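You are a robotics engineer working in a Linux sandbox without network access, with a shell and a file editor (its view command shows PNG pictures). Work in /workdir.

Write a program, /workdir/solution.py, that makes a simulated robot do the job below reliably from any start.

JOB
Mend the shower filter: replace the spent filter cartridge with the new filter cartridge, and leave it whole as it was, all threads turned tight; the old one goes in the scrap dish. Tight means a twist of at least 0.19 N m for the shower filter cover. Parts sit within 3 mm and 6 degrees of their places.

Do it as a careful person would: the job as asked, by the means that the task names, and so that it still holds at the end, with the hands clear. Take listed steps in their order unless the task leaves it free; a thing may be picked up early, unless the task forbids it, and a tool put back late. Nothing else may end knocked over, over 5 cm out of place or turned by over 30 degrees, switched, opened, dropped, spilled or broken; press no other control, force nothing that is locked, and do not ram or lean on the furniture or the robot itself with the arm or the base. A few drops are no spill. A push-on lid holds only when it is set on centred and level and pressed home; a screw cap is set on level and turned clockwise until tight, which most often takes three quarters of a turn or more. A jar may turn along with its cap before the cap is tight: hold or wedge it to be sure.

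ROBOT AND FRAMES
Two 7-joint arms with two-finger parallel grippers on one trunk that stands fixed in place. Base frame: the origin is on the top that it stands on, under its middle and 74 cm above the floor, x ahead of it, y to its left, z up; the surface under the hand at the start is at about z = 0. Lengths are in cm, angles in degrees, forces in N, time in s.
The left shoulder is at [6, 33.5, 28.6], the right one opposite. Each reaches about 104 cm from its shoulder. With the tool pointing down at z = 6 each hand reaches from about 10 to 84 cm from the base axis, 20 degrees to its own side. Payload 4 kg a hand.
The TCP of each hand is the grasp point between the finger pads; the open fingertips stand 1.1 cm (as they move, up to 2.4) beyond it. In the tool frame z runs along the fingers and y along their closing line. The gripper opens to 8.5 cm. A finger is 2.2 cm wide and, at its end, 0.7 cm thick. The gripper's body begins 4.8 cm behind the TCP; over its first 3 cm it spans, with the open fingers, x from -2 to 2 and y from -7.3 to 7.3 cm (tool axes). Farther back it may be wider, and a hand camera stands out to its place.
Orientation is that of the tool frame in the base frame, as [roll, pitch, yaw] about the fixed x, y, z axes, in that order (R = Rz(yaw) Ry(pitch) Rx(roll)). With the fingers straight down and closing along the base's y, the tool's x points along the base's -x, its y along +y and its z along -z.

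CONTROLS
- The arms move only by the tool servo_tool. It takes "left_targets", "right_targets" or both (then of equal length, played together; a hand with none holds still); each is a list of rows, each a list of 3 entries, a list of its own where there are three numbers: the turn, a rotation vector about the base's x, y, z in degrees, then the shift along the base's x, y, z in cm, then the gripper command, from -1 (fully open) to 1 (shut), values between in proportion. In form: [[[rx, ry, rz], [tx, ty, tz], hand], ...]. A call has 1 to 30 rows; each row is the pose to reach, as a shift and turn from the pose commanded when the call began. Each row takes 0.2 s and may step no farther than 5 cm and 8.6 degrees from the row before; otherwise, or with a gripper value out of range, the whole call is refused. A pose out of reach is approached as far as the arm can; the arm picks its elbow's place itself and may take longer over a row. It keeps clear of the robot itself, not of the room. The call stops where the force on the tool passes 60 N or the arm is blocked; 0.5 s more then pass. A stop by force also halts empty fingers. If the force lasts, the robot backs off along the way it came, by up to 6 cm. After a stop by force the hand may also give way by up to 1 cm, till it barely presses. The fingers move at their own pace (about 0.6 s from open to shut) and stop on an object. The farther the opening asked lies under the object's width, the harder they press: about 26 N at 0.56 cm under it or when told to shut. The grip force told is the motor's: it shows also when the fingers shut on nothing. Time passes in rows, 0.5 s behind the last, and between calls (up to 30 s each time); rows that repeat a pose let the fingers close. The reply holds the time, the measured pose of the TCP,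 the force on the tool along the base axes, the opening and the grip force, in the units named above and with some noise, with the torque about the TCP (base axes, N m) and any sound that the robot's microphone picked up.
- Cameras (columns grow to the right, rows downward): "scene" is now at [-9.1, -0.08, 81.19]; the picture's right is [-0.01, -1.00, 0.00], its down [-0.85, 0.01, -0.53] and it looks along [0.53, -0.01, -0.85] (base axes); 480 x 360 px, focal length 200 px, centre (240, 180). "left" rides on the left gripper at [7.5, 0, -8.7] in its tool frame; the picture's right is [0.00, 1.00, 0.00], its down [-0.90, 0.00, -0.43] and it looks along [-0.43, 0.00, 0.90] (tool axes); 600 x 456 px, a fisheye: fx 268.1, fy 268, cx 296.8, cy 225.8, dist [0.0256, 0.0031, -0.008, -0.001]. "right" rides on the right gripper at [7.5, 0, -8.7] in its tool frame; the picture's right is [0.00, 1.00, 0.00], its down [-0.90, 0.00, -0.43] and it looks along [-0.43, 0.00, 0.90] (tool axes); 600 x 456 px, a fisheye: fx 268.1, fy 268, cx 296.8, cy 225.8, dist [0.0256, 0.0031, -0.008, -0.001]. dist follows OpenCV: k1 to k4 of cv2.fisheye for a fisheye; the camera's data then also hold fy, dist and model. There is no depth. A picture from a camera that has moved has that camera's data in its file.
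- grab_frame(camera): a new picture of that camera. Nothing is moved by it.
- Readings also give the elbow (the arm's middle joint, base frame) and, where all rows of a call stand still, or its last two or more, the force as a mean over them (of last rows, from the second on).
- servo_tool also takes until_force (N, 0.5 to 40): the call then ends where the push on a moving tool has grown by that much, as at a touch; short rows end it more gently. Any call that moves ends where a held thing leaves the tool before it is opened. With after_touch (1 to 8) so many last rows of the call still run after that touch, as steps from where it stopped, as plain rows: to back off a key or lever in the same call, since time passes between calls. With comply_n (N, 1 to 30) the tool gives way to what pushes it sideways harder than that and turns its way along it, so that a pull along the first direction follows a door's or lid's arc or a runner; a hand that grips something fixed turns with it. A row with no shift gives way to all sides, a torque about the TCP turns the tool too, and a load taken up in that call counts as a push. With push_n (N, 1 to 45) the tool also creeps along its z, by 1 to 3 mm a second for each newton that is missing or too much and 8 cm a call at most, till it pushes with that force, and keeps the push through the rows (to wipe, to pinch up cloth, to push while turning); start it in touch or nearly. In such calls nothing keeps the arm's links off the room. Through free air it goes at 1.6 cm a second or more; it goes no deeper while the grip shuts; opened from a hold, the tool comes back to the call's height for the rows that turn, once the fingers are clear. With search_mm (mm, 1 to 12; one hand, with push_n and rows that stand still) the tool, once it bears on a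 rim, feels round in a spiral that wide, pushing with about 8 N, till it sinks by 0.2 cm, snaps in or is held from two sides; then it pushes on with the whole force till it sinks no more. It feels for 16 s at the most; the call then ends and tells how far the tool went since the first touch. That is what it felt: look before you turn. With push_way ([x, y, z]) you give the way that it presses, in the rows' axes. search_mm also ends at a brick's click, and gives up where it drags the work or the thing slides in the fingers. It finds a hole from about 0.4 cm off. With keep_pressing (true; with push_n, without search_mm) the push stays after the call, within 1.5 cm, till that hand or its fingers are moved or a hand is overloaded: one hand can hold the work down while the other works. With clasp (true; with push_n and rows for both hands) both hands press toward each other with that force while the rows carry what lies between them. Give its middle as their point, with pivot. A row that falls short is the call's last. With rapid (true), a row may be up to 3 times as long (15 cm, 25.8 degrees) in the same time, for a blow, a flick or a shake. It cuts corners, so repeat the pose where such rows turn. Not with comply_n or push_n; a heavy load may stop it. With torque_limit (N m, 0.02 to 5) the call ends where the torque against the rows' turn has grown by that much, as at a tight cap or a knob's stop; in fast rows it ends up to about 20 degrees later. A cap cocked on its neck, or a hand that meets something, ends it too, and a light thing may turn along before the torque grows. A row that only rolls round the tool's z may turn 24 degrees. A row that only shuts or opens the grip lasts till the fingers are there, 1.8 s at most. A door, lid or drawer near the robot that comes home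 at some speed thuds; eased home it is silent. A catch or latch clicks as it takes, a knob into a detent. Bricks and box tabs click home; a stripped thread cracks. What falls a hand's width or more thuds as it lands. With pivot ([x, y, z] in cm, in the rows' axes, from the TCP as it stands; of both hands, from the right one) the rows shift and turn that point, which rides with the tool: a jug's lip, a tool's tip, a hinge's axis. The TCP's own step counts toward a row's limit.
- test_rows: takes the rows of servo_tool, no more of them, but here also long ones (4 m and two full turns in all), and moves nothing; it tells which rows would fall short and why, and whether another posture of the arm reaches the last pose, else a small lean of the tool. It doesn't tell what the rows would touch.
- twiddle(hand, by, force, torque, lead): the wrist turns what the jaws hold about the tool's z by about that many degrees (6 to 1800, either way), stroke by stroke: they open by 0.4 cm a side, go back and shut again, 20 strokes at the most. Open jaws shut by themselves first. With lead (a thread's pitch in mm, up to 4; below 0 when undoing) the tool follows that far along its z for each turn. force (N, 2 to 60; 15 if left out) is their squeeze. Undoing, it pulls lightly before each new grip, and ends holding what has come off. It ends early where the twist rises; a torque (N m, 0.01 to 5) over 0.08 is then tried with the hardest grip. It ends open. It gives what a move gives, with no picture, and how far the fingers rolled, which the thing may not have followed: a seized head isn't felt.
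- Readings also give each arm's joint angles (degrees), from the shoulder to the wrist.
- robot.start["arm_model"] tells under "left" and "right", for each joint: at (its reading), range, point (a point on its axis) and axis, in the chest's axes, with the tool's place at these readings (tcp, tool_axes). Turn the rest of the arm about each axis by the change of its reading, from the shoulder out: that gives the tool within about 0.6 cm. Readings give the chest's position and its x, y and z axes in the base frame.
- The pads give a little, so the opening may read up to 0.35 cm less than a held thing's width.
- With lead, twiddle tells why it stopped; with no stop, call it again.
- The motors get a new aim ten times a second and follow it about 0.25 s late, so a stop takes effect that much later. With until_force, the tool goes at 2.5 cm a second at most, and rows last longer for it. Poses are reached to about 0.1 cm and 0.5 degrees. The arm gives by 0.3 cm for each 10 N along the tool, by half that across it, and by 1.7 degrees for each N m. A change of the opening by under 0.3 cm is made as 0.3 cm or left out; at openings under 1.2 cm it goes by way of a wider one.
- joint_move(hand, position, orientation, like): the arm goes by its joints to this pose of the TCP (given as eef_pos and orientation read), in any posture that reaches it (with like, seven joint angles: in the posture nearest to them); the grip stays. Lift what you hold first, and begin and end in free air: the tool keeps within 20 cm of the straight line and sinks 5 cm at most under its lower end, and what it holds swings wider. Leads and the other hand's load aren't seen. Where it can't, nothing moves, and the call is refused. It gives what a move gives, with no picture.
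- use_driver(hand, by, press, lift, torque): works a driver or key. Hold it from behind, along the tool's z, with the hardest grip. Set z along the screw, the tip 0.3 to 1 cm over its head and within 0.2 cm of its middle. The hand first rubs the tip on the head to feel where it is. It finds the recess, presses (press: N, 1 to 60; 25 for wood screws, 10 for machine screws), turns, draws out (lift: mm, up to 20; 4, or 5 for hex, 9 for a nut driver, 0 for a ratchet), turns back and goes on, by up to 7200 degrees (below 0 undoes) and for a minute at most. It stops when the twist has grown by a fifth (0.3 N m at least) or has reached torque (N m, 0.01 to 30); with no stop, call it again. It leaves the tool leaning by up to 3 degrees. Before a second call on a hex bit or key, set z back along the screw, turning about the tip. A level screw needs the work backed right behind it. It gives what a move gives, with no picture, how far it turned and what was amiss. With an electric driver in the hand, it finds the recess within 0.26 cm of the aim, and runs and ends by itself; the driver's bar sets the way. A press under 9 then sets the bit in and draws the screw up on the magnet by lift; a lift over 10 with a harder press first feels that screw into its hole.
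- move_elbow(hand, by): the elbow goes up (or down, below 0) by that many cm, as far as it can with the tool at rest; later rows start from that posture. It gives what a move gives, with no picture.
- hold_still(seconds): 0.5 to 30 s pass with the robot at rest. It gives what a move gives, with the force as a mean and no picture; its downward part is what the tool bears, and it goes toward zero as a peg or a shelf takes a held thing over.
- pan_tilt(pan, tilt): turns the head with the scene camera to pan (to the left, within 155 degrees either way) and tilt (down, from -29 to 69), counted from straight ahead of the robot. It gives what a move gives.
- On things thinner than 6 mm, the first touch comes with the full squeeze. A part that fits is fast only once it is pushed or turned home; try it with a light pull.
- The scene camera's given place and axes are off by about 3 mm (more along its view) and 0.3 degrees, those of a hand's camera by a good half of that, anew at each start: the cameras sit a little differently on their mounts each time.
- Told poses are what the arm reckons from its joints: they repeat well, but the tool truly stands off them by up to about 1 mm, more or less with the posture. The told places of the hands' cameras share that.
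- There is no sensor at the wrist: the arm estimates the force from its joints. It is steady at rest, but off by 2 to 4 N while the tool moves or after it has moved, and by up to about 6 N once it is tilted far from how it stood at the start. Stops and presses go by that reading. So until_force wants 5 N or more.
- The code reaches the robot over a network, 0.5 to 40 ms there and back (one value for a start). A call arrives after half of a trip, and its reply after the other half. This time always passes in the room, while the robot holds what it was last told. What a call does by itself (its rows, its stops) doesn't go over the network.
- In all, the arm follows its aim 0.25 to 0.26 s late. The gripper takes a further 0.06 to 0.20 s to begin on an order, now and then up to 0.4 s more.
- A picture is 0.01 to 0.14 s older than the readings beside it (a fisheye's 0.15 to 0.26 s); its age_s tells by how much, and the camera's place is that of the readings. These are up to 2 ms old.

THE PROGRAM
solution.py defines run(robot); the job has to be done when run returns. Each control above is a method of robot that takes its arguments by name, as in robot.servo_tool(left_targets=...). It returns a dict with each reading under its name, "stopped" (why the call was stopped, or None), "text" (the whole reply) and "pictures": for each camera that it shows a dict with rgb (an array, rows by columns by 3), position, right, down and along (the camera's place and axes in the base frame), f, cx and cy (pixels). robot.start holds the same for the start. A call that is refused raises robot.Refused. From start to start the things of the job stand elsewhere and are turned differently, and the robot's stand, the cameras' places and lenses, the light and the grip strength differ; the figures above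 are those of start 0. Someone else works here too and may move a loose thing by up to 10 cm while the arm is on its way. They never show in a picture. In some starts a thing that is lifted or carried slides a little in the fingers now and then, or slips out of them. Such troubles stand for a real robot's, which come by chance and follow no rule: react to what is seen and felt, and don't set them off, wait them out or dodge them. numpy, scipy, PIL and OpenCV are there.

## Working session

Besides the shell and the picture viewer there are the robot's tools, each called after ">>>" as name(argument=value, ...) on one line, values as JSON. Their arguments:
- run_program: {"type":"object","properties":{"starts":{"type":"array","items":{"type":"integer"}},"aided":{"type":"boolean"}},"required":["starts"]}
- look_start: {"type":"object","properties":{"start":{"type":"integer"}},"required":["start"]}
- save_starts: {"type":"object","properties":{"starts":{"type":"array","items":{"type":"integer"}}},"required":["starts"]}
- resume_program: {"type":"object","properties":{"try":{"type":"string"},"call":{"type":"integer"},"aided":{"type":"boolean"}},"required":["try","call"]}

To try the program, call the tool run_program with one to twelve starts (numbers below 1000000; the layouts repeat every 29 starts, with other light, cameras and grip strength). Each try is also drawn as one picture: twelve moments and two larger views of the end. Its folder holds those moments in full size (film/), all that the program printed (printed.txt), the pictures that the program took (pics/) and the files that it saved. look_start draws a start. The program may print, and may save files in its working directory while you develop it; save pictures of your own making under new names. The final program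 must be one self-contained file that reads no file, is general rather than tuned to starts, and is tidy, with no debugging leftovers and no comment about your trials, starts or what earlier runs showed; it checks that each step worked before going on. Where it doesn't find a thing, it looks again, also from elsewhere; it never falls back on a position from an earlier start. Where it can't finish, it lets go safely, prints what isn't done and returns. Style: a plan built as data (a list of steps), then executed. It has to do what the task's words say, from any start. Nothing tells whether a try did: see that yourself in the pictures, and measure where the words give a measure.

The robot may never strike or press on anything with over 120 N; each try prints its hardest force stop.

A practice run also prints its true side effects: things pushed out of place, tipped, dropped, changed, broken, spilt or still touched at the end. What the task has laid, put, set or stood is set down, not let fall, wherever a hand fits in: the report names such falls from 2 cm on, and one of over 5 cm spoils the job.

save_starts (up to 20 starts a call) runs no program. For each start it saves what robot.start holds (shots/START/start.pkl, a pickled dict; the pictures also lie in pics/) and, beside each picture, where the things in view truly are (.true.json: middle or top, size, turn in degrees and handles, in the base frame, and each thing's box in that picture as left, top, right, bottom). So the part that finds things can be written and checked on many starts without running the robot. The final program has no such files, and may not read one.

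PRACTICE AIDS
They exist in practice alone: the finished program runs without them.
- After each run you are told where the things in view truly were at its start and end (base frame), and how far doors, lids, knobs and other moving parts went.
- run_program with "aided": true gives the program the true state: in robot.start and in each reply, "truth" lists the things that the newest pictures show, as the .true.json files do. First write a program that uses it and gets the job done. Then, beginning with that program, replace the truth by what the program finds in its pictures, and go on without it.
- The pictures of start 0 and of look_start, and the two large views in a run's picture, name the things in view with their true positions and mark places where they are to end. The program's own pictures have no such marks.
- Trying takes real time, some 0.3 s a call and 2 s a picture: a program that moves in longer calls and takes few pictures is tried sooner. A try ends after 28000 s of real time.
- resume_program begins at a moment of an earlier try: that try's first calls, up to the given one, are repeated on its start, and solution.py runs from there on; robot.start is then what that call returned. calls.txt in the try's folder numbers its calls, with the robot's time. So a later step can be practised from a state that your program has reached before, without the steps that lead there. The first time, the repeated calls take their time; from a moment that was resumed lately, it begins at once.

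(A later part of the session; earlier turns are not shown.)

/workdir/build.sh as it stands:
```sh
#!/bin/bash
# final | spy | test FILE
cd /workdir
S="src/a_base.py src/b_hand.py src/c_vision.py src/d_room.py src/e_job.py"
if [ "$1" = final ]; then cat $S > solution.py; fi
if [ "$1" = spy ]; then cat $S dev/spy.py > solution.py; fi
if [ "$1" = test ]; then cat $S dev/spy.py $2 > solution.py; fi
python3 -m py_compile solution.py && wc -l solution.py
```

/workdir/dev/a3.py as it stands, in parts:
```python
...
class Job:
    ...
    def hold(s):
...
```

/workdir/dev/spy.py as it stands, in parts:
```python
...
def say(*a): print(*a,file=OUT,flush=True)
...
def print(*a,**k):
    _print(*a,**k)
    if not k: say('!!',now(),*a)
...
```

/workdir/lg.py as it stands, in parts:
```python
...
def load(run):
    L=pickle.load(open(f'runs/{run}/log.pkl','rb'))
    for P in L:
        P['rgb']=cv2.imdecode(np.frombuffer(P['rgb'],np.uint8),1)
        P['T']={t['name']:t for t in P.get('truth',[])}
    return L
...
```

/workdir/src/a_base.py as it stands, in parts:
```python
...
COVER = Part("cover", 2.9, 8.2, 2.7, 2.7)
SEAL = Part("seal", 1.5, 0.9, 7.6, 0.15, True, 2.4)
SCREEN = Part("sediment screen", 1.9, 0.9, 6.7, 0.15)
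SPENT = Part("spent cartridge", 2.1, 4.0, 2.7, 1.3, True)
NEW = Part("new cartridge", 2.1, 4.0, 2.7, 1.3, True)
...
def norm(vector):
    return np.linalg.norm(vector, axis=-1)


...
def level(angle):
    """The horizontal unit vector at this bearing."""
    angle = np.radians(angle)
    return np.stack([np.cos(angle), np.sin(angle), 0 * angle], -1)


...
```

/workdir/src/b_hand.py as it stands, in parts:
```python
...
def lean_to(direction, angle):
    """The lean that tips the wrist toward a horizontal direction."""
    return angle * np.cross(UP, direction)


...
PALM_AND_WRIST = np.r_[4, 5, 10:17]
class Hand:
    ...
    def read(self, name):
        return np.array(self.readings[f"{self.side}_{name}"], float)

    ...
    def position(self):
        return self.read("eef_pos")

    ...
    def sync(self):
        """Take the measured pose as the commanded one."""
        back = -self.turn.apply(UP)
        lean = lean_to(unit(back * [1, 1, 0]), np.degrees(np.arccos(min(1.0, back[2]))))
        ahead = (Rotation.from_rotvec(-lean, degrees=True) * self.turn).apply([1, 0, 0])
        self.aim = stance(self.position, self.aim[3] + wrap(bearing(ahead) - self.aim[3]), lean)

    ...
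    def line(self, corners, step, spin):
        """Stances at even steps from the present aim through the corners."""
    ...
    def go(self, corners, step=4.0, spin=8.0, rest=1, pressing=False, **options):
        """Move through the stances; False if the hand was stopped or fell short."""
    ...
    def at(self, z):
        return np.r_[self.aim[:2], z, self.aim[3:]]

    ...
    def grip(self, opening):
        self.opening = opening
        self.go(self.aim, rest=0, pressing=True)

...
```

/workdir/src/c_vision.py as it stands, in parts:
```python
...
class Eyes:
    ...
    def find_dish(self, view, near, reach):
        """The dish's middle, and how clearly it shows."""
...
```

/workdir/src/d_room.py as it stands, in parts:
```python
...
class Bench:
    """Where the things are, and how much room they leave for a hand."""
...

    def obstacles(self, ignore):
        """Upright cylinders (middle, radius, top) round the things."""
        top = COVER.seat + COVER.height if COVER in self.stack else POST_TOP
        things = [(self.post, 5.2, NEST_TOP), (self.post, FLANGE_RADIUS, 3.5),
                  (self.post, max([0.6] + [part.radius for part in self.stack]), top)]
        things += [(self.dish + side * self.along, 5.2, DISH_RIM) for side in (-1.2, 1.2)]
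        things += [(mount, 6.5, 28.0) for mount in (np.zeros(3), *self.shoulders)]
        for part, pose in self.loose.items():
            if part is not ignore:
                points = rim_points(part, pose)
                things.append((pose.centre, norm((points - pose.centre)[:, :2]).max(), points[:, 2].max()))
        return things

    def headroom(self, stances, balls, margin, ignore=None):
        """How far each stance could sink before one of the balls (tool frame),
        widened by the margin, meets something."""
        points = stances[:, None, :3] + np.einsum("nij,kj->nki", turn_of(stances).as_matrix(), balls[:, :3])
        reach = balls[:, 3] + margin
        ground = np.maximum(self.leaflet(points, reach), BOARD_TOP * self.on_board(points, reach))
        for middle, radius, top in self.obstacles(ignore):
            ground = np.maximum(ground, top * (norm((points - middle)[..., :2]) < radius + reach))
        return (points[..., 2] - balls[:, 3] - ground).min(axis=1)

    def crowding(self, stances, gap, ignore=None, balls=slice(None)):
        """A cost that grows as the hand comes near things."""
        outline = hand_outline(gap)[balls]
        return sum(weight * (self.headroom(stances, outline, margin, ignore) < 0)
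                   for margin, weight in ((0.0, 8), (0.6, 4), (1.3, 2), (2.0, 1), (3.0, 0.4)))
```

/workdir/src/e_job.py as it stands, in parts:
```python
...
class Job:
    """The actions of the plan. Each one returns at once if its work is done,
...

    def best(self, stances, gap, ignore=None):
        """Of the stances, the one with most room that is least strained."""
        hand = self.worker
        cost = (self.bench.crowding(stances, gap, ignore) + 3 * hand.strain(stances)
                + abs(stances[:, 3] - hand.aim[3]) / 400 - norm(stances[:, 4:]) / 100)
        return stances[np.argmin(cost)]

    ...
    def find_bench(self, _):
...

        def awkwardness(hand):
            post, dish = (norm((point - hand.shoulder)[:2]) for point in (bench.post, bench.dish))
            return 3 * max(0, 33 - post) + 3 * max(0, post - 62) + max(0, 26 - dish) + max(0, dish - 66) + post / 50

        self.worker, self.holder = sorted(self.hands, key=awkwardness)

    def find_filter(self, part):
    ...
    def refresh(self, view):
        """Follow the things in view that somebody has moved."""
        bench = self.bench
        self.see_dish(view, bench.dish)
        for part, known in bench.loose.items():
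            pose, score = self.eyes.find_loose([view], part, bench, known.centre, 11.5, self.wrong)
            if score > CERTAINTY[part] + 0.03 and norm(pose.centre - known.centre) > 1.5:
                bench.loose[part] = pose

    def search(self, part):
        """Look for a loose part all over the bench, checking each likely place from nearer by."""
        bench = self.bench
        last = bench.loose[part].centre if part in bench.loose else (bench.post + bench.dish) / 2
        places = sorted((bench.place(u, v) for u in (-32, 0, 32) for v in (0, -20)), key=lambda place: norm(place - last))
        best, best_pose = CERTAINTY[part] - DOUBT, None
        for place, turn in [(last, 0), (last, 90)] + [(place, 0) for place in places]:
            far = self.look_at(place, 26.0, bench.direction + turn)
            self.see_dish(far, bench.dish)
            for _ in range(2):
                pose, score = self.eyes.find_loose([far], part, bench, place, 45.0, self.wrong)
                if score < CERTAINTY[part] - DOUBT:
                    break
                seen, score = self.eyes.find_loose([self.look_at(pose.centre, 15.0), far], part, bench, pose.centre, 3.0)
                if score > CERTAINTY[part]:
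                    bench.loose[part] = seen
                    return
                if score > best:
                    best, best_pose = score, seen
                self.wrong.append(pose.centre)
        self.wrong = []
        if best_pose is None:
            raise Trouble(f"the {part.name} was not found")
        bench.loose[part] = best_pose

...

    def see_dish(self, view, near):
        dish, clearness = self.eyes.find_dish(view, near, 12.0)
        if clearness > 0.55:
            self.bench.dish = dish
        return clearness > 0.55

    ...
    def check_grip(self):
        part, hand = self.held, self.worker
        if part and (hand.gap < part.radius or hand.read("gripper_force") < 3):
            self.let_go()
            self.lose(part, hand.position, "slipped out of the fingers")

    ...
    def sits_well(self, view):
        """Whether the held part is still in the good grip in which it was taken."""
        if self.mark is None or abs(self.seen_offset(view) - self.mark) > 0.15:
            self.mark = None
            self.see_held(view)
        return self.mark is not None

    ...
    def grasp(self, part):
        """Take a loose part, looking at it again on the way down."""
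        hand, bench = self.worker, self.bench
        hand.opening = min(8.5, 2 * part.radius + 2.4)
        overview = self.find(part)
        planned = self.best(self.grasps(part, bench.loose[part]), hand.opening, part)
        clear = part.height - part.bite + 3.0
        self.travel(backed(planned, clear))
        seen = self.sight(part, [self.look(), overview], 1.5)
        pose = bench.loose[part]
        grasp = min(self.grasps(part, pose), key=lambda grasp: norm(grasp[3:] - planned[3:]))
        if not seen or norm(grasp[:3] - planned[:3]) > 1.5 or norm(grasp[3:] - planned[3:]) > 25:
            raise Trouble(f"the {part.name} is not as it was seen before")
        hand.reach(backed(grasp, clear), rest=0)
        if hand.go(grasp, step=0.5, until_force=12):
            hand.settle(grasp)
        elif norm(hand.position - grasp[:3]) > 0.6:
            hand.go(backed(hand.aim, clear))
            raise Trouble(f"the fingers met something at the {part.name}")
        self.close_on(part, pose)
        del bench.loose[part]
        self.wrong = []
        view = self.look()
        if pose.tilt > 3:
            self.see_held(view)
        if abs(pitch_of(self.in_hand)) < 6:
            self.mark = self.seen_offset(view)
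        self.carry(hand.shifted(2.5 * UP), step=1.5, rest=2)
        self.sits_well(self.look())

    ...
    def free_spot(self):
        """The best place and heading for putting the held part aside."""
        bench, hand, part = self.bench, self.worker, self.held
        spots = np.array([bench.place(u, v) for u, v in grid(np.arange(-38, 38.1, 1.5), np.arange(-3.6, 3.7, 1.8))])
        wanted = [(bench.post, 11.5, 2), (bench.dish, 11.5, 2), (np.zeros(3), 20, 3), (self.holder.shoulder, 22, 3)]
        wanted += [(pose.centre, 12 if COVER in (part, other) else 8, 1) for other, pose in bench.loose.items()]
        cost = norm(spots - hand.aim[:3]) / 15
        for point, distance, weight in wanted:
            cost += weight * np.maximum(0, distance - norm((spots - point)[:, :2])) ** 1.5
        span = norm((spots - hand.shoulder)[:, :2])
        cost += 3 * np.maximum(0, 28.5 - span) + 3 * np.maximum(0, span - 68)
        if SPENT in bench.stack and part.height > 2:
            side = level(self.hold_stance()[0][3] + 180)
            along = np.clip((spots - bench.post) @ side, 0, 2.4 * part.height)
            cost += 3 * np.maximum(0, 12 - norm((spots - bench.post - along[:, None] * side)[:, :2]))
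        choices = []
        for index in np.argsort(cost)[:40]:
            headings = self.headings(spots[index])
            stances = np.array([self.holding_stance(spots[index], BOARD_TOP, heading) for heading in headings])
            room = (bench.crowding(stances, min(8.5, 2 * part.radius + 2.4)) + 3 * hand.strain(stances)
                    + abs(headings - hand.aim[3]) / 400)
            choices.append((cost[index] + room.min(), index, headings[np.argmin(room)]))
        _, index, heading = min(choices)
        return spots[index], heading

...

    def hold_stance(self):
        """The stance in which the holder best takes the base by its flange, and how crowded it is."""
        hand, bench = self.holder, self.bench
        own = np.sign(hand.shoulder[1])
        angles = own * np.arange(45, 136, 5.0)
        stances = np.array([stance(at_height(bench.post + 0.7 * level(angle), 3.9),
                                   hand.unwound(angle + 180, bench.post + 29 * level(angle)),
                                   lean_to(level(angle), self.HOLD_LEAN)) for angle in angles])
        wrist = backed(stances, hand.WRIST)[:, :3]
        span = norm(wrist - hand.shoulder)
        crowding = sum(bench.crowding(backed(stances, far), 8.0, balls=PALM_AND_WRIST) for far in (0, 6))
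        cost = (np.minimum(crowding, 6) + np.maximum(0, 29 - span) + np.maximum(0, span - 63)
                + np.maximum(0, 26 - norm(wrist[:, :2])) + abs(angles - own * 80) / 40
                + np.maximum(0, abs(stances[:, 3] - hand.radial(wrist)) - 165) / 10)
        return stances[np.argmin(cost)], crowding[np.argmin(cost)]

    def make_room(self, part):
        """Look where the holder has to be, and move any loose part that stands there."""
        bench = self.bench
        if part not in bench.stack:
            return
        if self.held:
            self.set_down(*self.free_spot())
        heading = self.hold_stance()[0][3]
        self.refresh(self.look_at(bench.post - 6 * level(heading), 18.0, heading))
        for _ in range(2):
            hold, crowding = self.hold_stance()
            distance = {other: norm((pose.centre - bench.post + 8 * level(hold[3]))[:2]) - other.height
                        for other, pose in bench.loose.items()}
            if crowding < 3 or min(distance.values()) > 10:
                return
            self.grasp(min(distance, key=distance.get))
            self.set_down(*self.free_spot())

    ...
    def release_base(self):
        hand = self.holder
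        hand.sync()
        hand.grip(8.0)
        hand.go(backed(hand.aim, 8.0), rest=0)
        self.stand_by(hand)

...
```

View /workdir/runs/031_start14/film.png

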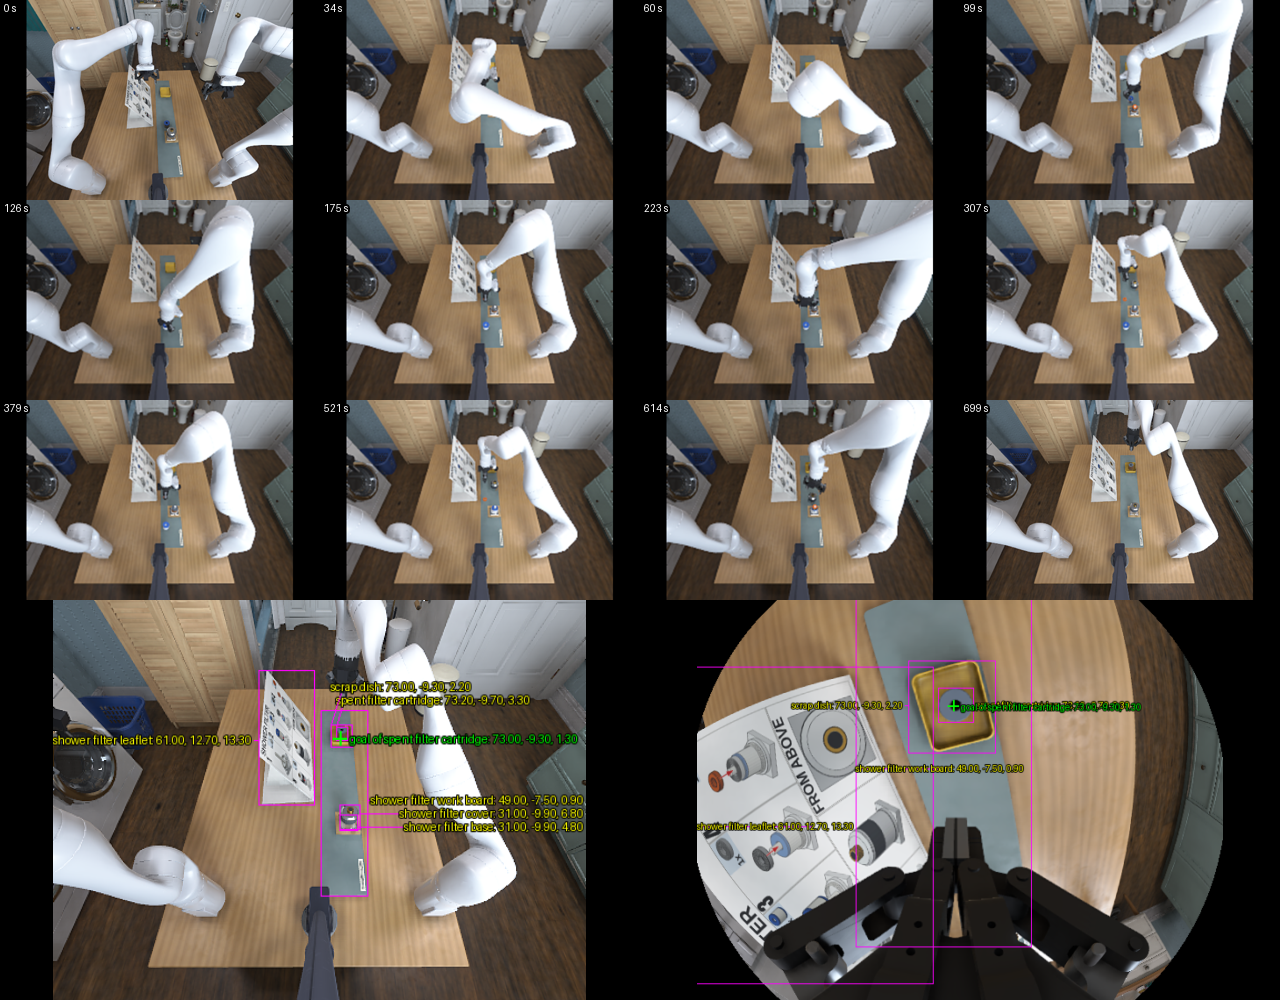

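```bash
cd /workdir && python3 - <<'E'
import re
p='src/d_room.py'; s=open(p).read()
s=s.replace('''    def obstacles(self, ignore):
        """Upright cylinders (middle, radius, top) round the things."""''','''    def obstacles(self, ignore):
        """Upright cylinders (middle, radius, top) round the things, but for the loose parts to ignore."""''')
s=s.replace("            if part is not ignore:\n","            if part not in ignore:\n")
s=s.replace("margin, ignore=None):","margin, ignore=()):").replace("gap, ignore=None, balls","gap, ignore=(), balls")
open(p,'w').write(s)
p='src/e_job.py'; s=open(p).read()
s=s.replace("def best(self, stances, gap, ignore=None):","def best(self, stances, gap, ignore=()):")
s=s.replace("hand.opening, part)\n        clear","hand.opening, [part])\n        clear")
s=s.replace('''        def awkwardness(hand):
            post, dish = (norm((point - hand.shoulder)[:2]) for point in (bench.post, bench.dish))
            return 3 * max(0, 33 - post) + 3 * max(0, post - 62) + max(0, 26 - dish) + max(0, dish - 66) + post / 50

        self.worker, self.holder = sorted(self.hands, key=awkwardness)
''','''        def awkwardness(roles):
            worker, holder = roles
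            post, dish = (norm((point - worker.shoulder)[:2]) for point in (bench.post, bench.dish))
            return (3 * max(0, 33 - post) + 3 * max(0, post - 62) + max(0, 26 - dish) + max(0, dish - 66)
                    + post / 50 + self.hold_stance(holder)[1])

        self.worker, self.holder = min(self.hands, self.hands[::-1], key=awkwardness)
''')
s=s.replace('''    def hold_stance(self):
        """The stance in which the holder best takes the base by its flange, and how crowded it is."""
        hand, bench = self.holder, self.bench
''','''    def hold_stance(self, hand, ignore=()):
        """The stance in which a hand best takes the base by its flange, and how crowded it is."""
        bench = self.bench
''')
s=s.replace("8.0, balls=PALM_AND_WRIST)","8.0, ignore, PALM_AND_WRIST)")
s=s.replace("self.hold_stance()","self.hold_stance(self.holder)")
s=s.replace('''            distance = {other: norm((pose.centre - bench.post + 8 * level(hold[3]))[:2]) - other.height
                        for other, pose in bench.loose.items()}
            if crowding < 3 or min(distance.values()) > 10:
                return
''','''            distance = {other: norm((pose.centre - bench.post + 8 * level(hold[3]))[:2]) - other.height
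                        for other, pose in bench.loose.items()}
            if crowding < self.hold_stance(self.holder, bench.loose)[1] + 3 or min(distance.values()) > 10:
                return
''')
s=s.replace('''        hand.sync()
        hand.grip(8.0)
''','''        hand.go(hand.at(max(hand.aim[2], hand.position[2])), rest=0, pressing=True)
        hand.grip(8.0)
''')
s=s.replace('''    def see_dish(self, view, near):
        dish, clearness = self.eyes.find_dish(view, near, 12.0)
        if clearness > 0.55:
''','''    def see_dish(self, view, near, slack=0.0):
        """Whether the view shows the dish; its place is updated if it differs by more than the slack."""
        dish, clearness = self.eyes.find_dish(view, near, 12.0)
        if clearness > 0.55 and norm(dish - self.bench.dish) > slack:
''')
s=s.replace("self.see_dish(view, bench.dish)\n","self.see_dish(view, bench.dish, 3.5)\n").replace("self.see_dish(far, bench.dish)\n","self.see_dish(far, bench.dish, 3.5)\n")
s=s.replace("self.mark) > 0.15:","self.mark) > 0.18:")
open(p,'w').write(s)
E
grep -n "hold_stance\|see_dish" src/e_job.py
cat > dev/roles.py <<'E'
import sys; sys.path.insert(0,'/workdir')
for f in ('a_base','b_hand','c_vision','d_room','e_job'): exec(open(f'/workdir/src/{f}.py').read())
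import pickle
np.set_printoptions(suppress=True,precision=1,linewidth=200)
class R: start=pickle.load(open('/workdir/shots/0/start.pkl','rb'))
for x,y,a in [(41.4,-2.5,135),(36.4,4.6,45),(43.5,4.6,45),(37.5,-1,90),(22.5,1,-90),(27.5,6,-90),(42.5,-6,90),(49,-7.5,0),(44,-12.5,0),(44,7.5,0),(45,-2,180),(38,-5,-45),(38,5,-135)]:
    j=Job(R); m=np.array([x,y,0.]); b=j.bench=Bench(m,a,m+24*level(a)-1.8*level(a+90),[h.shoulder for h in j.hands])
    out=[]
    for w,h in (j.hands,j.hands[::-1]):
        post, dish = (norm((point - w.shoulder)[:2]) for point in (b.post, b.dish))
        hs,c=j.hold_stance(h)
        out.append('%s post %.0f dish %.0f awk %.1f crowd %.1f hd %.0f'%(w.side,post,dish,3 * max(0, 33 - post) + 3 * max(0, post - 62) + max(0, 26 - dish) + max(0, dish - 66)+ post / 50,c,hs[3]))
    print((x,y,a),out)
E
python3 dev/roles.py
```

```text
124:                    + post / 50 + self.hold_stance(holder)[1])
158:        self.see_dish(view, bench.dish, 3.5)
172:            self.see_dish(far, bench.dish, 3.5)
199:    def see_dish(self, view, near, slack=0.0):
377:            side = level(self.hold_stance(self.holder)[0][3] + 180)
407:            if self.see_dish(view, bench.loose[part].centre) and bench.in_dish(bench.loose[part].centre):
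411:        if not any(self.see_dish(self.look_at(bench.dish, z, turn), bench.dish)
489:    def hold_stance(self, hand, ignore=()):
512:        heading = self.hold_stance(self.holder)[0][3]
515:            hold, crowding = self.hold_stance(self.holder)
518:            if crowding < self.hold_stance(self.holder, bench.loose)[1] + 3 or min(distance.values()) > 10:
558:        hold, _ = self.hold_stance(self.holder)
(41.4, -2.5, 135) ['left post 69 dish 27 awk 21.1 crowd 0.8 hd 115', 'right post 54 dish 53 awk 1.1 crowd 0.4 hd -100']
(36.4, 4.6, 45) ['left post 48 dish 50 awk 1.0 crowd 0.4 hd 105', 'right post 31 dish 73 awk 14.1 crowd 0.4 hd -120']
(43.5, 4.6, 45) ['left post 51 dish 57 awk 1.0 crowd 0.4 hd 100', 'right post 36 dish 78 awk 12.4 crowd 0.4 hd -120']
(37.5, -1, 90) ['left post 63 dish 35 awk 2.9 crowd 0.4 hd 100', 'right post 37 dish 66 awk 0.7 crowd 0.4 hd -100']
(22.5, 1, -90) ['left post 20 dish 58 awk 38.6 crowd 0.4 hd 100', 'right post 54 dish 18 awk 8.8 crowd 0.8 hd -110']
(27.5, 6, -90) ['left post 21 dish 55 awk 35.3 crowd 0.4 hd 100', 'right post 61 dish 25 awk 1.9 crowd 0.4 hd -100']
(42.5, -6, 90) ['left post 69 dish 41 awk 23.8 crowd 0.4 hd 100', 'right post 40 dish 64 awk 0.8 crowd 0.4 hd -100']
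(49, -7.5, 0) ['left post 50 dish 80 awk 14.6 crowd 0.4 hd 100', 'right post 35 dish 72 awk 6.3 crowd 30.8 hd -100']
(44, -12.5, 0) ['left post 52 dish 78 awk 13.4 crowd 0.4 hd 100', 'right post 28 dish 65 awk 17.0 crowd 30.8 hd -100']
(44, 7.5, 0) ['left post 35 dish 68 awk 2.7 crowd 0.4 hd 100', 'right post 44 dish 74 awk 8.5 crowd 30.8 hd -105']
(45, -2, 180) ['left post 66 dish 37 awk 13.2 crowd 30.8 hd 95', 'right post 67 dish 37 awk 15.1 crowd 0.4 hd -95']
(38, -5, -45) ['left post 33 dish 74 awk 9.8 crowd 0.4 hd 105', 'right post 43 dish 49 awk 0.9 crowd 30.8 hd -110']
(38, 5, -135) ['left post 45 dish 46 awk 0.9 crowd 0.4 hd 60', 'right post 68 dish 27 awk 20.4 crowd 0.4 hd -100']
```

```bash
cd /workdir && cat > dev/t_drop.py <<'E'


# ---- recovery practice: let go of parts on the way
RNG=[]; DONE=set()
_carry=Job.carry
def carry(s,corners,**k):
    h=s.worker
    if not RNG: RNG.append(np.random.default_rng(int(abs(100*s.robot.start['left_eef_pos'][0]+7919*s.robot.start['right_eef_pos'][1]))+SEED))
    rng=RNG[0]; who=sys._getframe(1).f_code.co_name; key=(s.step,s.held)
    if s.held and key not in DONE and len(DONE)<MAXDROPS and rng.random()<CHANCE.get(who,0)*WEIGHT[s.held]:
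        DONE.add(key)
        path=h.line(corners,1.0,5.0); n=max(1,int(len(path)*rng.uniform(0.15,0.95))); path=path[:n].copy()
        if who=='travel' and norm((path[-1,:3]-s.bench.post)[:2])>5:
            end=path[-1].copy(); end[4:]+=lean_to(level(end[3]+180*rng.integers(2)),rng.uniform(0,TILT))[:2]; end[2]+=0.7
            path=np.vstack([path,end])
        h.go(path,step=2.5,rest=0,pressing=True)
        say('!! DROP',s.held.name,who,h.aim)
        h.grip(min(8.5,2*s.held.radius+1.0)); h.go(h.aim,rest=2,pressing=True)
        s.check_grip()
    return _carry(s,corners,**k)
Job.carry=carry
SEED=0; MAXDROPS=3; TILT=40
CHANCE={'travel':0.25,'lift_off':0.15,'put_on':0.15}
WEIGHT={COVER:1.0,SEAL:0.6,SCREEN:0.6,SPENT:1.2,NEW:1.6}
E
./build.sh test dev/t_drop.py
```

```text
1488 solution.py
```

>>> run_program(starts=[14,7,17,19,26,28], aided=true)

```text
start 14: the program ran to its end; ended at 507 s after 246 calls; force stops 0; side effects: none; picture: runs/032_start14/film.png
truly, at the start (base frame, cm): new filter cartridge middle [39.7, -7.8, 2.9], turned 154.0 degrees; shower filter cover middle [31.0, -9.9, 6.8], turned 0.0 degrees; scrap top [73.0, -9.3, 1.3], turned 0.0 degrees; shower filter leaflet middle [60.8, 12.7, 13.3], turned 3.0 degrees; shower filter work board middle [49.0, -7.5, 0.9], turned 0.0 degrees; scrap dish middle [73.0, -9.3, 2.2], turned 0.0 degrees; shower filter base middle [31.0, -9.9, 4.8], turned 0.0 degrees
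truly, at the end (base frame, cm): new filter cartridge middle [39.7, -7.8, 2.9], turned 154.0 degrees; steel sediment screen middle [31.0, -9.9, 7.2], turned 1.0 degrees; filter seal middle [31.0, -9.9, 8.1], turned 1.0 degrees; shower filter cover middle [20.7, -20.9, 3.7], turned -50.0 degrees; spent filter cartridge middle [31.0, -9.9, 4.7], turned 1.0 degrees; shower filter base middle [31.0, -9.9, 4.8], turned 1.0 degrees; shower filter work board middle [49.0, -7.5, 0.9], turned 0.0 degrees
unscrew the cover and put it aside: the cover slipped out of the fingers
unscrew the cover and put it aside: the cover is not as it was seen before
unscrew the cover and put it aside: the cover is not as it was seen before
unscrew the cover and put it aside: the cover was not found
unscrew the cover and put it aside: the cover was not found
unscrew the cover and put it aside: the cover is not as it was seen before
unscrew the cover and put it aside: the cover is not as it was seen before
Not done: unscrew the cover and put it aside; pull the seal off and put it aside; take the screen off and put it aside; pull the spent cartridge off and put it in the dish; fit the new cartridge; put the screen back; put the seal back; screw the cover on tight; see that the spent cartridge is in the dish

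start 7: the program ran to its end; ended at 529 s after 360 calls; force stops 0; side effects: none; picture: runs/032_start7/film.png
truly, at the start (base frame, cm): new filter cartridge middle [35.9, 10.6, 2.9], turned 4.0 degrees; shower filter cover middle [55.8, -13.5, 6.8], turned 135.0 degrees; scrap top [25.7, 15.8, 1.3], turned 135.0 degrees; shower filter leaflet middle [33.2, -23.5, 13.3], turned 136.0 degrees; shower filter work board middle [41.4, -2.5, 0.9], turned 135.0 degrees; scrap dish middle [25.7, 15.8, 2.2], turned 135.0 degrees; shower filter base middle [55.8, -13.5, 4.8], turned 135.0 degrees
truly, at the end (base frame, cm): new filter cartridge middle [55.8, -13.6, 4.7], turned -1.0 degrees; shower filter cover middle [55.8, -13.6, 6.8], turned -166.0 degrees; spent filter cartridge middle [26.3, 15.9, 3.3], turned 180.0 degrees; scrap top [25.9, 15.9, 1.3], turned 135.0 degrees; scrap dish middle [25.9, 15.9, 2.2], turned 135.0 degrees; shower filter work board middle [41.4, -2.5, 0.9], turned 135.0 degrees
fit the new cartridge: the new cartridge slipped out of the fingers
put the seal back: the seal slipped out of the fingers
put the seal back: the right hand did not get where it was sent
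The filter has its new cartridge and is tight; the spent one is in the dish.

start 17: the program ran to its end; ended at 547 s after 363 calls; force stops 0; side effects: none; picture: runs/032_start17/film.png
truly, at the start (base frame, cm): new filter cartridge middle [48.1, 2.4, 2.9], turned -102.0 degrees; shower filter cover middle [44.9, -24.0, 6.8], turned 90.0 degrees; scrap top [44.3, 18.0, 1.3], turned 90.0 degrees; scrap dish middle [44.3, 18.0, 2.2], turned 90.0 degrees; shower filter work board middle [42.5, -6.0, 0.9], turned 90.0 degrees; shower filter leaflet middle [17.4, -1.9, 13.3], turned 91.0 degrees; shower filter base middle [44.9, -24.0, 4.8], turned 90.0 degrees
truly, at the end (base frame, cm): new filter cartridge middle [45.0, -24.0, 4.7], turned -104.0 degrees; shower filter cover middle [45.0, -24.0, 6.8], turned -99.0 degrees; spent filter cartridge middle [44.9, 18.2, 3.3], turned 131.0 degrees; scrap top [44.4, 18.0, 1.3], turned 90.0 degrees; scrap dish middle [44.4, 18.0, 2.2], turned 90.0 degrees; shower filter leaflet middle [17.4, -1.9, 13.3], turned 91.0 degrees; shower filter work board middle [42.6, -6.0, 0.9], turned 90.0 degrees
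put the seal back: the seal slipped out of the fingers
screw the cover on tight: the cover slipped out of the fingers
The filter has its new cartridge and is tight; the spent one is in the dish.

start 19: the program ran to its end; ended at 500 s after 340 calls; force stops 0; side effects: none; picture: runs/032_start19/film.png
truly, at the start (base frame, cm): new filter cartridge middle [27.1, 6.5, 2.9], turned -110.0 degrees; shower filter cover middle [25.1, 24.0, 6.8], turned -90.0 degrees; scrap top [25.7, -18.0, 1.3], turned -90.0 degrees; shower filter leaflet middle [49.6, -5.0, 13.3], turned -80.0 degrees; shower filter work board middle [27.5, 6.0, 0.9], turned -90.0 degrees; shower filter base middle [25.1, 24.0, 4.8], turned -90.0 degrees; scrap dish middle [25.7, -18.0, 2.2], turned -90.0 degrees
truly, at the end (base frame, cm): new filter cartridge middle [25.3, 23.9, 4.7], turned -111.0 degrees; shower filter cover middle [25.3, 23.9, 6.8], turned -65.0 degrees; spent filter cartridge middle [25.7, -17.7, 3.3], turned -32.0 degrees; scrap top [25.8, -18.1, 1.3], turned -90.0 degrees; scrap dish middle [25.8, -18.1, 2.2], turned -90.0 degrees; shower filter leaflet middle [49.6, -5.0, 13.3], turned -80.0 degrees; shower filter work board middle [27.7, 5.9, 0.9], turned -90.0 degrees; shower filter base middle [25.3, 23.9, 4.8], turned -91.0 degrees
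put the seal back: the seal slipped out of the fingers
The filter has its new cartridge and is tight; the spent one is in the dish.

start 26: the program ran to its end; ended at 546 s after 267 calls; force stops 0; side effects: none; picture: runs/032_start26/film.png
truly, at the start (base frame, cm): new filter cartridge middle [48.6, 1.7, 2.9], turned -55.0 degrees; shower filter cover middle [32.5, -9.8, 6.8], turned 45.0 degrees; scrap top [61.7, 20.3, 1.3], turned 45.0 degrees; shower filter leaflet middle [27.0, 23.6, 13.3], turned 56.0 degrees; shower filter base middle [32.5, -9.8, 4.8], turned 45.0 degrees; shower filter work board middle [43.5, 4.6, 0.9], turned 45.0 degrees; scrap dish middle [61.7, 20.3, 2.2], turned 45.0 degrees
truly, at the end (base frame, cm): new filter cartridge middle [48.6, 1.7, 2.9], turned -55.0 degrees; steel sediment screen middle [32.4, -9.8, 7.2], turned 45.0 degrees; filter seal middle [32.4, -9.8, 8.1], turned 45.0 degrees; shower filter cover middle [16.3, -16.4, 4.6], turned 116.0 degrees; spent filter cartridge middle [32.4, -9.8, 4.7], turned 45.0 degrees; scrap top [61.7, 20.3, 1.3], turned 45.0 degrees; scrap dish middle [61.7, 20.3, 2.2], turned 45.0 degrees
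unscrew the cover and put it aside: the cover slipped out of the fingers
unscrew the cover and put it aside: the cover is not as it was seen before
unscrew the cover and put it aside: the cover is not as it was seen before
unscrew the cover and put it aside: the cover is not as it was seen before
unscrew the cover and put it aside: the cover slipped out of the fingers
unscrew the cover and put it aside: the cover is not as it was seen before
unscrew the cover and put it aside: the cover could not be found for sure
Not done: unscrew the cover and put it aside; pull the seal off and put it aside; take the screen off and put it aside; pull the spent cartridge off and put it in the dish; fit the new cartridge; put the screen back; put the seal back; screw the cover on tight; see that the spent cartridge is in the dish

start 28: the program ran to its end; ended at 306 s after 201 calls; force stops 0; side effects: none; picture: runs/032_start28/film.png
truly, at the start (base frame, cm): new filter cartridge middle [57.6, -12.9, 2.9], turned 111.0 degrees; shower filter cover middle [26.0, -14.9, 6.8], turned 0.0 degrees; scrap top [68.0, -14.3, 1.3], turned 0.0 degrees; shower filter leaflet middle [49.9, 7.8, 13.3], turned 5.0 degrees; shower filter work board middle [44.0, -12.5, 0.9], turned 0.0 degrees; shower filter base middle [26.0, -14.9, 4.8], turned 0.0 degrees; scrap dish middle [68.0, -14.3, 2.2], turned 0.0 degrees
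truly, at the end (base frame, cm): new filter cartridge middle [7.9, -25.5, 2.1], turned -104.0 degrees; steel sediment screen middle [14.2, -11.5, 1.4], turned -97.0 degrees; filter seal middle [49.3, -16.4, 1.4], turned -41.0 degrees; shower filter cover middle [37.3, -10.7, 5.0], turned 60.0 degrees; spent filter cartridge middle [64.7, -12.3, 3.3], turned -145.0 degrees; scrap top [67.7, -14.3, 1.3], turned 0.0 degrees; shower filter base middle [25.7, -14.9, 4.8], turned 0.0 degrees; shower filter work board middle [43.8, -12.4, 0.9], turned 0.0 degrees
pull the spent cartridge off and put it in the dish: the spent cartridge slipped out of the fingers
fit the new cartridge: the new cartridge slipped out of the fingers
fit the new cartridge: the working hand did not get where it was sent
fit the new cartridge: the working hand did not get where it was sent
fit the new cartridge: the working hand did not get where it was sent
fit the new cartridge: the working hand did not get where it was sent
fit the new cartridge: the working hand did not get where it was sent
fit the new cartridge: the working hand did not get where it was sent
Not done: fit the new cartridge; put the screen back; put the seal back; screw the cover on tight; see that the spent cartridge is in the dish
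```

```bash
cd /workdir && sed -n '/DROP/,$p' runs/032_start14/trace.txt | grep -v find_dish | cut -c1-200 | head -70
```

```text
!! DROP cover travel [ 21.46  -9.38   9.7   65.1   31.64 -14.69]
!! 95.1 unscrew the cover and put it aside: the cover slipped out of the fingers
   101.8 #10 find_loose<search cover n1 [ 2.61 14.43  2.9 ] tilt 90 dir 38 s 0.34 err [-18.09  35.33  -0.8 ] tilt 137
   107.3 #11 find_loose<search cover n1 [-0.91  3.31  2.9 ] tilt 90 dir 58 s 0.43 err [-21.61  24.21  -0.8 ] tilt 137
   110.6 #11 go<move left ok False p [ 1.33  3.64 31.31] F [ 0.9 -2.3 -0.3] J [100.  -1.   0. 106.   0.  74. -55.]  []
   110.6 #12 find_loose<search cover n2 [-1.8   3.54  2.9 ] tilt 90 dir 80 s 0.31 err [-22.5   24.44  -0.8 ] tilt 137
   110.6 #12 find_loose<search cover n1 [0.82 2.16 2.9 ] tilt 90 dir 60 s 0.38 err [-19.88  23.06  -0.8 ] tilt 137
   113.0 #12 go<move left ok False p [ 1.21  3.65 31.3 ] F [ 0.9 -3.1 -1.3] J [100.  -1.   0. 106.   0.  75. -56.]  []
   113.0 #13 find_loose<search cover n2 [-2.06  3.96  2.9 ] tilt 90 dir 60 s 0.31 err [-22.76  24.86  -0.8 ] tilt 137
   116.0 #14 find_loose<search cover n1 [-0.71 -1.22  3.16] tilt 117 dir -79 s 0.38 err [-21.41  19.68  -0.54] tilt 137
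   119.7 #15 find_loose<search cover n2 [-0.26 -2.01  2.9 ] tilt 90 dir -103 s 0.28 err [-20.96  18.89  -0.8 ] tilt 137
   119.7 #15 find_loose<search cover n1 [-12.54   6.8    2.9 ] tilt 90 dir 80 s 0.33 err [-33.24  27.7   -0.8 ] tilt 137
   122.5 #15 go<move left ok False p [ 0.33  3.37 31.38] F [-0.1 -0.6  0.8] J [ 99.  -0.  -1. 106.  -0.  75. -10.]  []
   122.5 #16 find_loose<search cover n1 [-7.52  4.86  2.9 ] tilt 90 dir 75 s 0.34 err [-28.22  25.76  -0.8 ] tilt 137
   127.1 #17 find_loose<search cover n1 [ 20.18 -22.55   2.9 ] tilt 90 dir -102 s 0.39 err [-0.52 -1.65 -0.8 ] tilt 137
   131.9 #18 find_loose<search cover n2 [ 22.31 -21.51   4.1 ] tilt 0 dir 0 s 0.30 err [ 1.61 -0.61  0.4 ] tilt 137
   131.9 #18 find_loose<search cover n1 [71.32 -2.71  3.8 ] tilt 90 dir -85 s 0.33 err [50.62 18.19  0.1 ] tilt 137
   136.8 #19 find_loose<search cover n1 [64.67 -7.02  5.58] tilt 79 dir -39 s 0.48 err [43.97 13.88  1.88] tilt 137
   140.8 #20 find_loose<search cover n2 [65.58 -7.11  3.8 ] tilt 90 dir -31 s 0.28 err [44.88 13.79  0.1 ] tilt 137
   140.8 #20 find_loose<search cover n1 [ 22.61 -21.78   5.59] tilt 37 dir -6 s 0.43 err [ 1.91 -0.88  1.89] tilt 137
   146.2 #21 find_loose<search cover n2 [ 21.8  -21.71   4.85] tilt 42 dir -36 s 0.41 err [ 1.1  -0.81  1.15] tilt 137
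   150.8 #22 find_loose<search cover n1 [117.74 -25.73   2.9 ] tilt 90 dir -79 s 0.38 err [97.04 -4.83 -0.8 ] tilt 137
   155.5 #23 find_loose<search cover n1 [72.71 -1.84  3.8 ] tilt 90 dir -87 s 0.38 err [52.01 19.06  0.1 ] tilt 137
   158.6 #24 find_loose<search cover n2 [73.39 -1.82  3.8 ] tilt 90 dir -89 s 0.36 err [52.69 19.08  0.1 ] tilt 137
   163.0 #25 find_loose<search cover n1 [113.02 -33.96   2.9 ] tilt 90 dir -81 s 0.39 err [ 92.32 -13.06  -0.8 ] tilt 137
   167.3 #26 find_loose<search cover n1 [ 74.99 -16.18   2.9 ] tilt 90 dir 91 s 0.35 err [54.29  4.72 -0.8 ] tilt 137
   173.0 #27 find_loose<refresh new cartridge n1 [39.73 -7.76  2.9 ] tilt 0 dir 0 s 0.81 err [0.03 0.04 0.  ] tilt 0
   173.0 #27 find_loose<refresh cover n1 [ 21.8  -21.51   3.98] tilt 46 dir -32 s 0.45 err [ 1.1  -0.61  0.28] tilt 137
   173.0 #27 find_loose<sight cover n1 [ 22.09 -21.58   3.37] tilt 139 dir -20 s 0.44 err [ 1.39 -0.68 -0.33] tilt 137
   176.6 #28 find_loose<sight cover n2 [ 21.82 -21.56   4.9 ] tilt 42 dir -31 s 0.38 err [ 1.12 -0.66  1.2 ] tilt 137
!! 176.6 unscrew the cover and put it aside: the cover is not as it was seen before
   179.3 #29 find_loose<refresh new cartridge n1 [ 28.31 -10.03   2.94] tilt 79 dir 1 s 0.53 err [-11.39  -2.23   0.04] tilt 0
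   179.3 #29 find_loose<sight cover n1 [ 22.51 -21.5    4.1 ] tilt 0 dir 0 s 0.35 err [ 1.81 -0.6   0.4 ] tilt 137
   183.6 #30 find_loose<search cover n1 [ 0.85 -0.84  2.9 ] tilt 90 dir 127 s 0.38 err [-19.85  20.06  -0.8 ] tilt 137
   188.5 #31 find_loose<search cover n2 [-0.82 -0.25  2.9 ] tilt 90 dir 74 s 0.28 err [-21.52  20.65  -0.8 ] tilt 137
   188.5 #31 find_loose<search cover n1 [ 21.94 -21.65   3.74] tilt 45 dir -33 s 0.45 err [ 1.24 -0.75  0.04] tilt 137
   194.4 #32 find_loose<search cover n2 [ 21.86 -21.53   4.51] tilt 41 dir -33 s 0.41 err [ 1.16 -0.63  0.81] tilt 137
   198.5 #33 find_loose<search cover n1 [-1.86 -5.93  2.9 ] tilt 90 dir -123 s 0.40 err [-22.56  14.97  -0.8 ] tilt 137
   203.1 #34 find_loose<search cover n2 [-2.96 -6.34  2.9 ] tilt 90 dir 61 s 0.28 err [-23.66  14.56  -0.8 ] tilt 137
   203.1 #34 find_loose<search cover n1 [-2.17 -6.87  4.2 ] tilt 78 dir 66 s 0.43 err [-22.87  14.03   0.5 ] tilt 137
   205.9 #35 find_loose<search cover n2 [-4.71 -5.35  2.9 ] tilt 90 dir 49 s 0.28 err [-25.41  15.55  -0.8 ] tilt 137
   210.7 #36 find_loose<search cover n1 [32.64 -5.31  3.8 ] tilt 90 dir -35 s 0.37 err [11.94 15.59  0.1 ] tilt 137
   215.3 #37 find_loose<search cover n2 [33.57 -2.    3.8 ] tilt 90 dir 138 s 0.24 err [12.87 18.9   0.1 ] tilt 137
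   215.3 #37 find_loose<search cover n1 [37.09 -6.71  3.8 ] tilt 90 dir 150 s 0.33 err [16.39 14.19  0.1 ] tilt 137
   219.9 #38 find_loose<search cover n1 [-12.71   6.92   2.9 ] tilt 90 dir 79 s 0.32 err [-33.41  27.82  -0.8 ] tilt 137
   224.6 #39 find_loose<search cover n1 [65.46 -8.13  3.8 ] tilt 90 dir -33 s 0.41 err [44.76 12.77  0.1 ] tilt 137
   228.6 #40 find_loose<search cover n2 [67.65 -6.66  3.8 ] tilt 90 dir -41 s 0.29 err [46.95 14.24  0.1 ] tilt 137
   228.6 #40 find_loose<search cover n1 [72.13 -9.21  5.2 ] tilt 136 dir 57 s 0.48 err [51.43 11.69  1.5 ] tilt 137
   232.5 #41 find_loose<search cover n2 [72.97 -8.43  4.02] tilt 137 dir 56 s 0.36 err [52.27 12.47  0.32] tilt 137
   235.3 #42 find_loose<search cover n1 [ 19.42 -22.91   2.9 ] tilt 90 dir -116 s 0.37 err [-1.28 -2.01 -0.8 ] tilt 137
   239.6 #43 find_loose<search cover n2 [ 22.25 -21.56   4.1 ] tilt 0 dir 0 s 0.30 err [ 1.55 -0.66  0.4 ] tilt 137
   239.6 #43 find_loose<search cover n1 [72.17 -2.28  3.8 ] tilt 90 dir -90 s 0.34 err [51.47 18.62  0.1 ] tilt 137
   245.3 #44 find_loose<search cover n1 [113.1  -34.14   2.9 ] tilt 90 dir -70 s 0.37 err [ 92.4  -13.24  -0.8 ] tilt 137
   249.9 #45 find_loose<search cover n1 [ 74.81 -16.31   2.9 ] tilt 90 dir 89 s 0.34 err [54.11  4.59 -0.8 ] tilt 137
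   254.6 #46 find_loose<search cover n1 [72.69 -1.83  3.8 ] tilt 90 dir -88 s 0.38 err [51.99 19.07  0.1 ] tilt 137
   260.0 #47 find_loose<search cover n2 [72.95 -1.86  3.8 ] tilt 90 dir -89 s 0.36 err [52.25 19.04  0.1 ] tilt 137
   260.0 #47 find_loose<search cover n1 [117.8  -25.59   2.9 ] tilt 90 dir -79 s 0.38 err [97.1  -4.69 -0.8 ] tilt 137
   267.6 #49 find_loose<refresh new cartridge n1 [ 28.25 -10.07   3.  ] tilt 80 dir 1 s 0.53 err [-11.45  -2.27   0.1 ] tilt 0
   267.6 #49 find_loose<sight cover n1 [ 22.48 -21.52   4.1 ] tilt 0 dir 0 s 0.36 err [ 1.78 -0.62  0.4 ] tilt 137
   270.3 #50 find_loose<sight cover n2 [ 21.8  -21.6    4.44] tilt 44 dir -38 s 0.42 err [ 1.1  -0.7   0.74] tilt 137
!! 270.3 unscrew the cover and put it aside: the cover is not as it was seen before
   272.2 #51 find_loose<refresh new cartridge n1 [ 28.35 -10.94   2.76] tilt 79 dir -0 s 0.53 err [-11.35  -3.14  -0.14] tilt 0
   272.2 #51 find_loose<sight cover n1 [ 22.13 -21.62   4.1 ] tilt 0 dir 0 s 0.36 err [ 1.43 -0.72  0.4 ] tilt 137
   276.5 #52 find_loose<search cover n1 [ 0.53 -1.2   2.9 ] tilt 90 dir 113 s 0.38 err [-20.17  19.7   -0.8 ] tilt 137
   281.5 #53 find_loose<search cover n2 [-1.94  0.22  2.9 ] tilt 90 dir 63 s 0.28 err [-22.64  21.12  -0.8 ] tilt 137
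   281.5 #53 find_loose<search cover n1 [ 22.63 -21.89   2.9 ] tilt 90 dir -30 s 0.35 err [ 1.93 -0.99 -0.8 ] tilt 137
   285.1 #53 go<move left ok False p [ 1.15  3.72 31.03] F [-0.4 -2.7  2. ] J [ 90.  -0.  -9. 106.   0.  74. -13.]  []
   285.1 #54 find_loose<search cover n1 [-9.21  4.56  2.9 ] tilt 90 dir 78 s 0.34 err [-29.91  25.46  -0.8 ] tilt 137
   287.0 #54 go<move left ok False p [ 1.15  3.75 31.04] F [-0.3 -2.7  1.9] J [ 90.  -0.  -9. 106.   0.  74. -13.]  []
   287.0 #55 find_loose<search cover n1 [-9.27  4.57  2.9 ] tilt 90 dir 78 s 0.33 err [-29.97  25.47  -0.8 ] tilt 137
```

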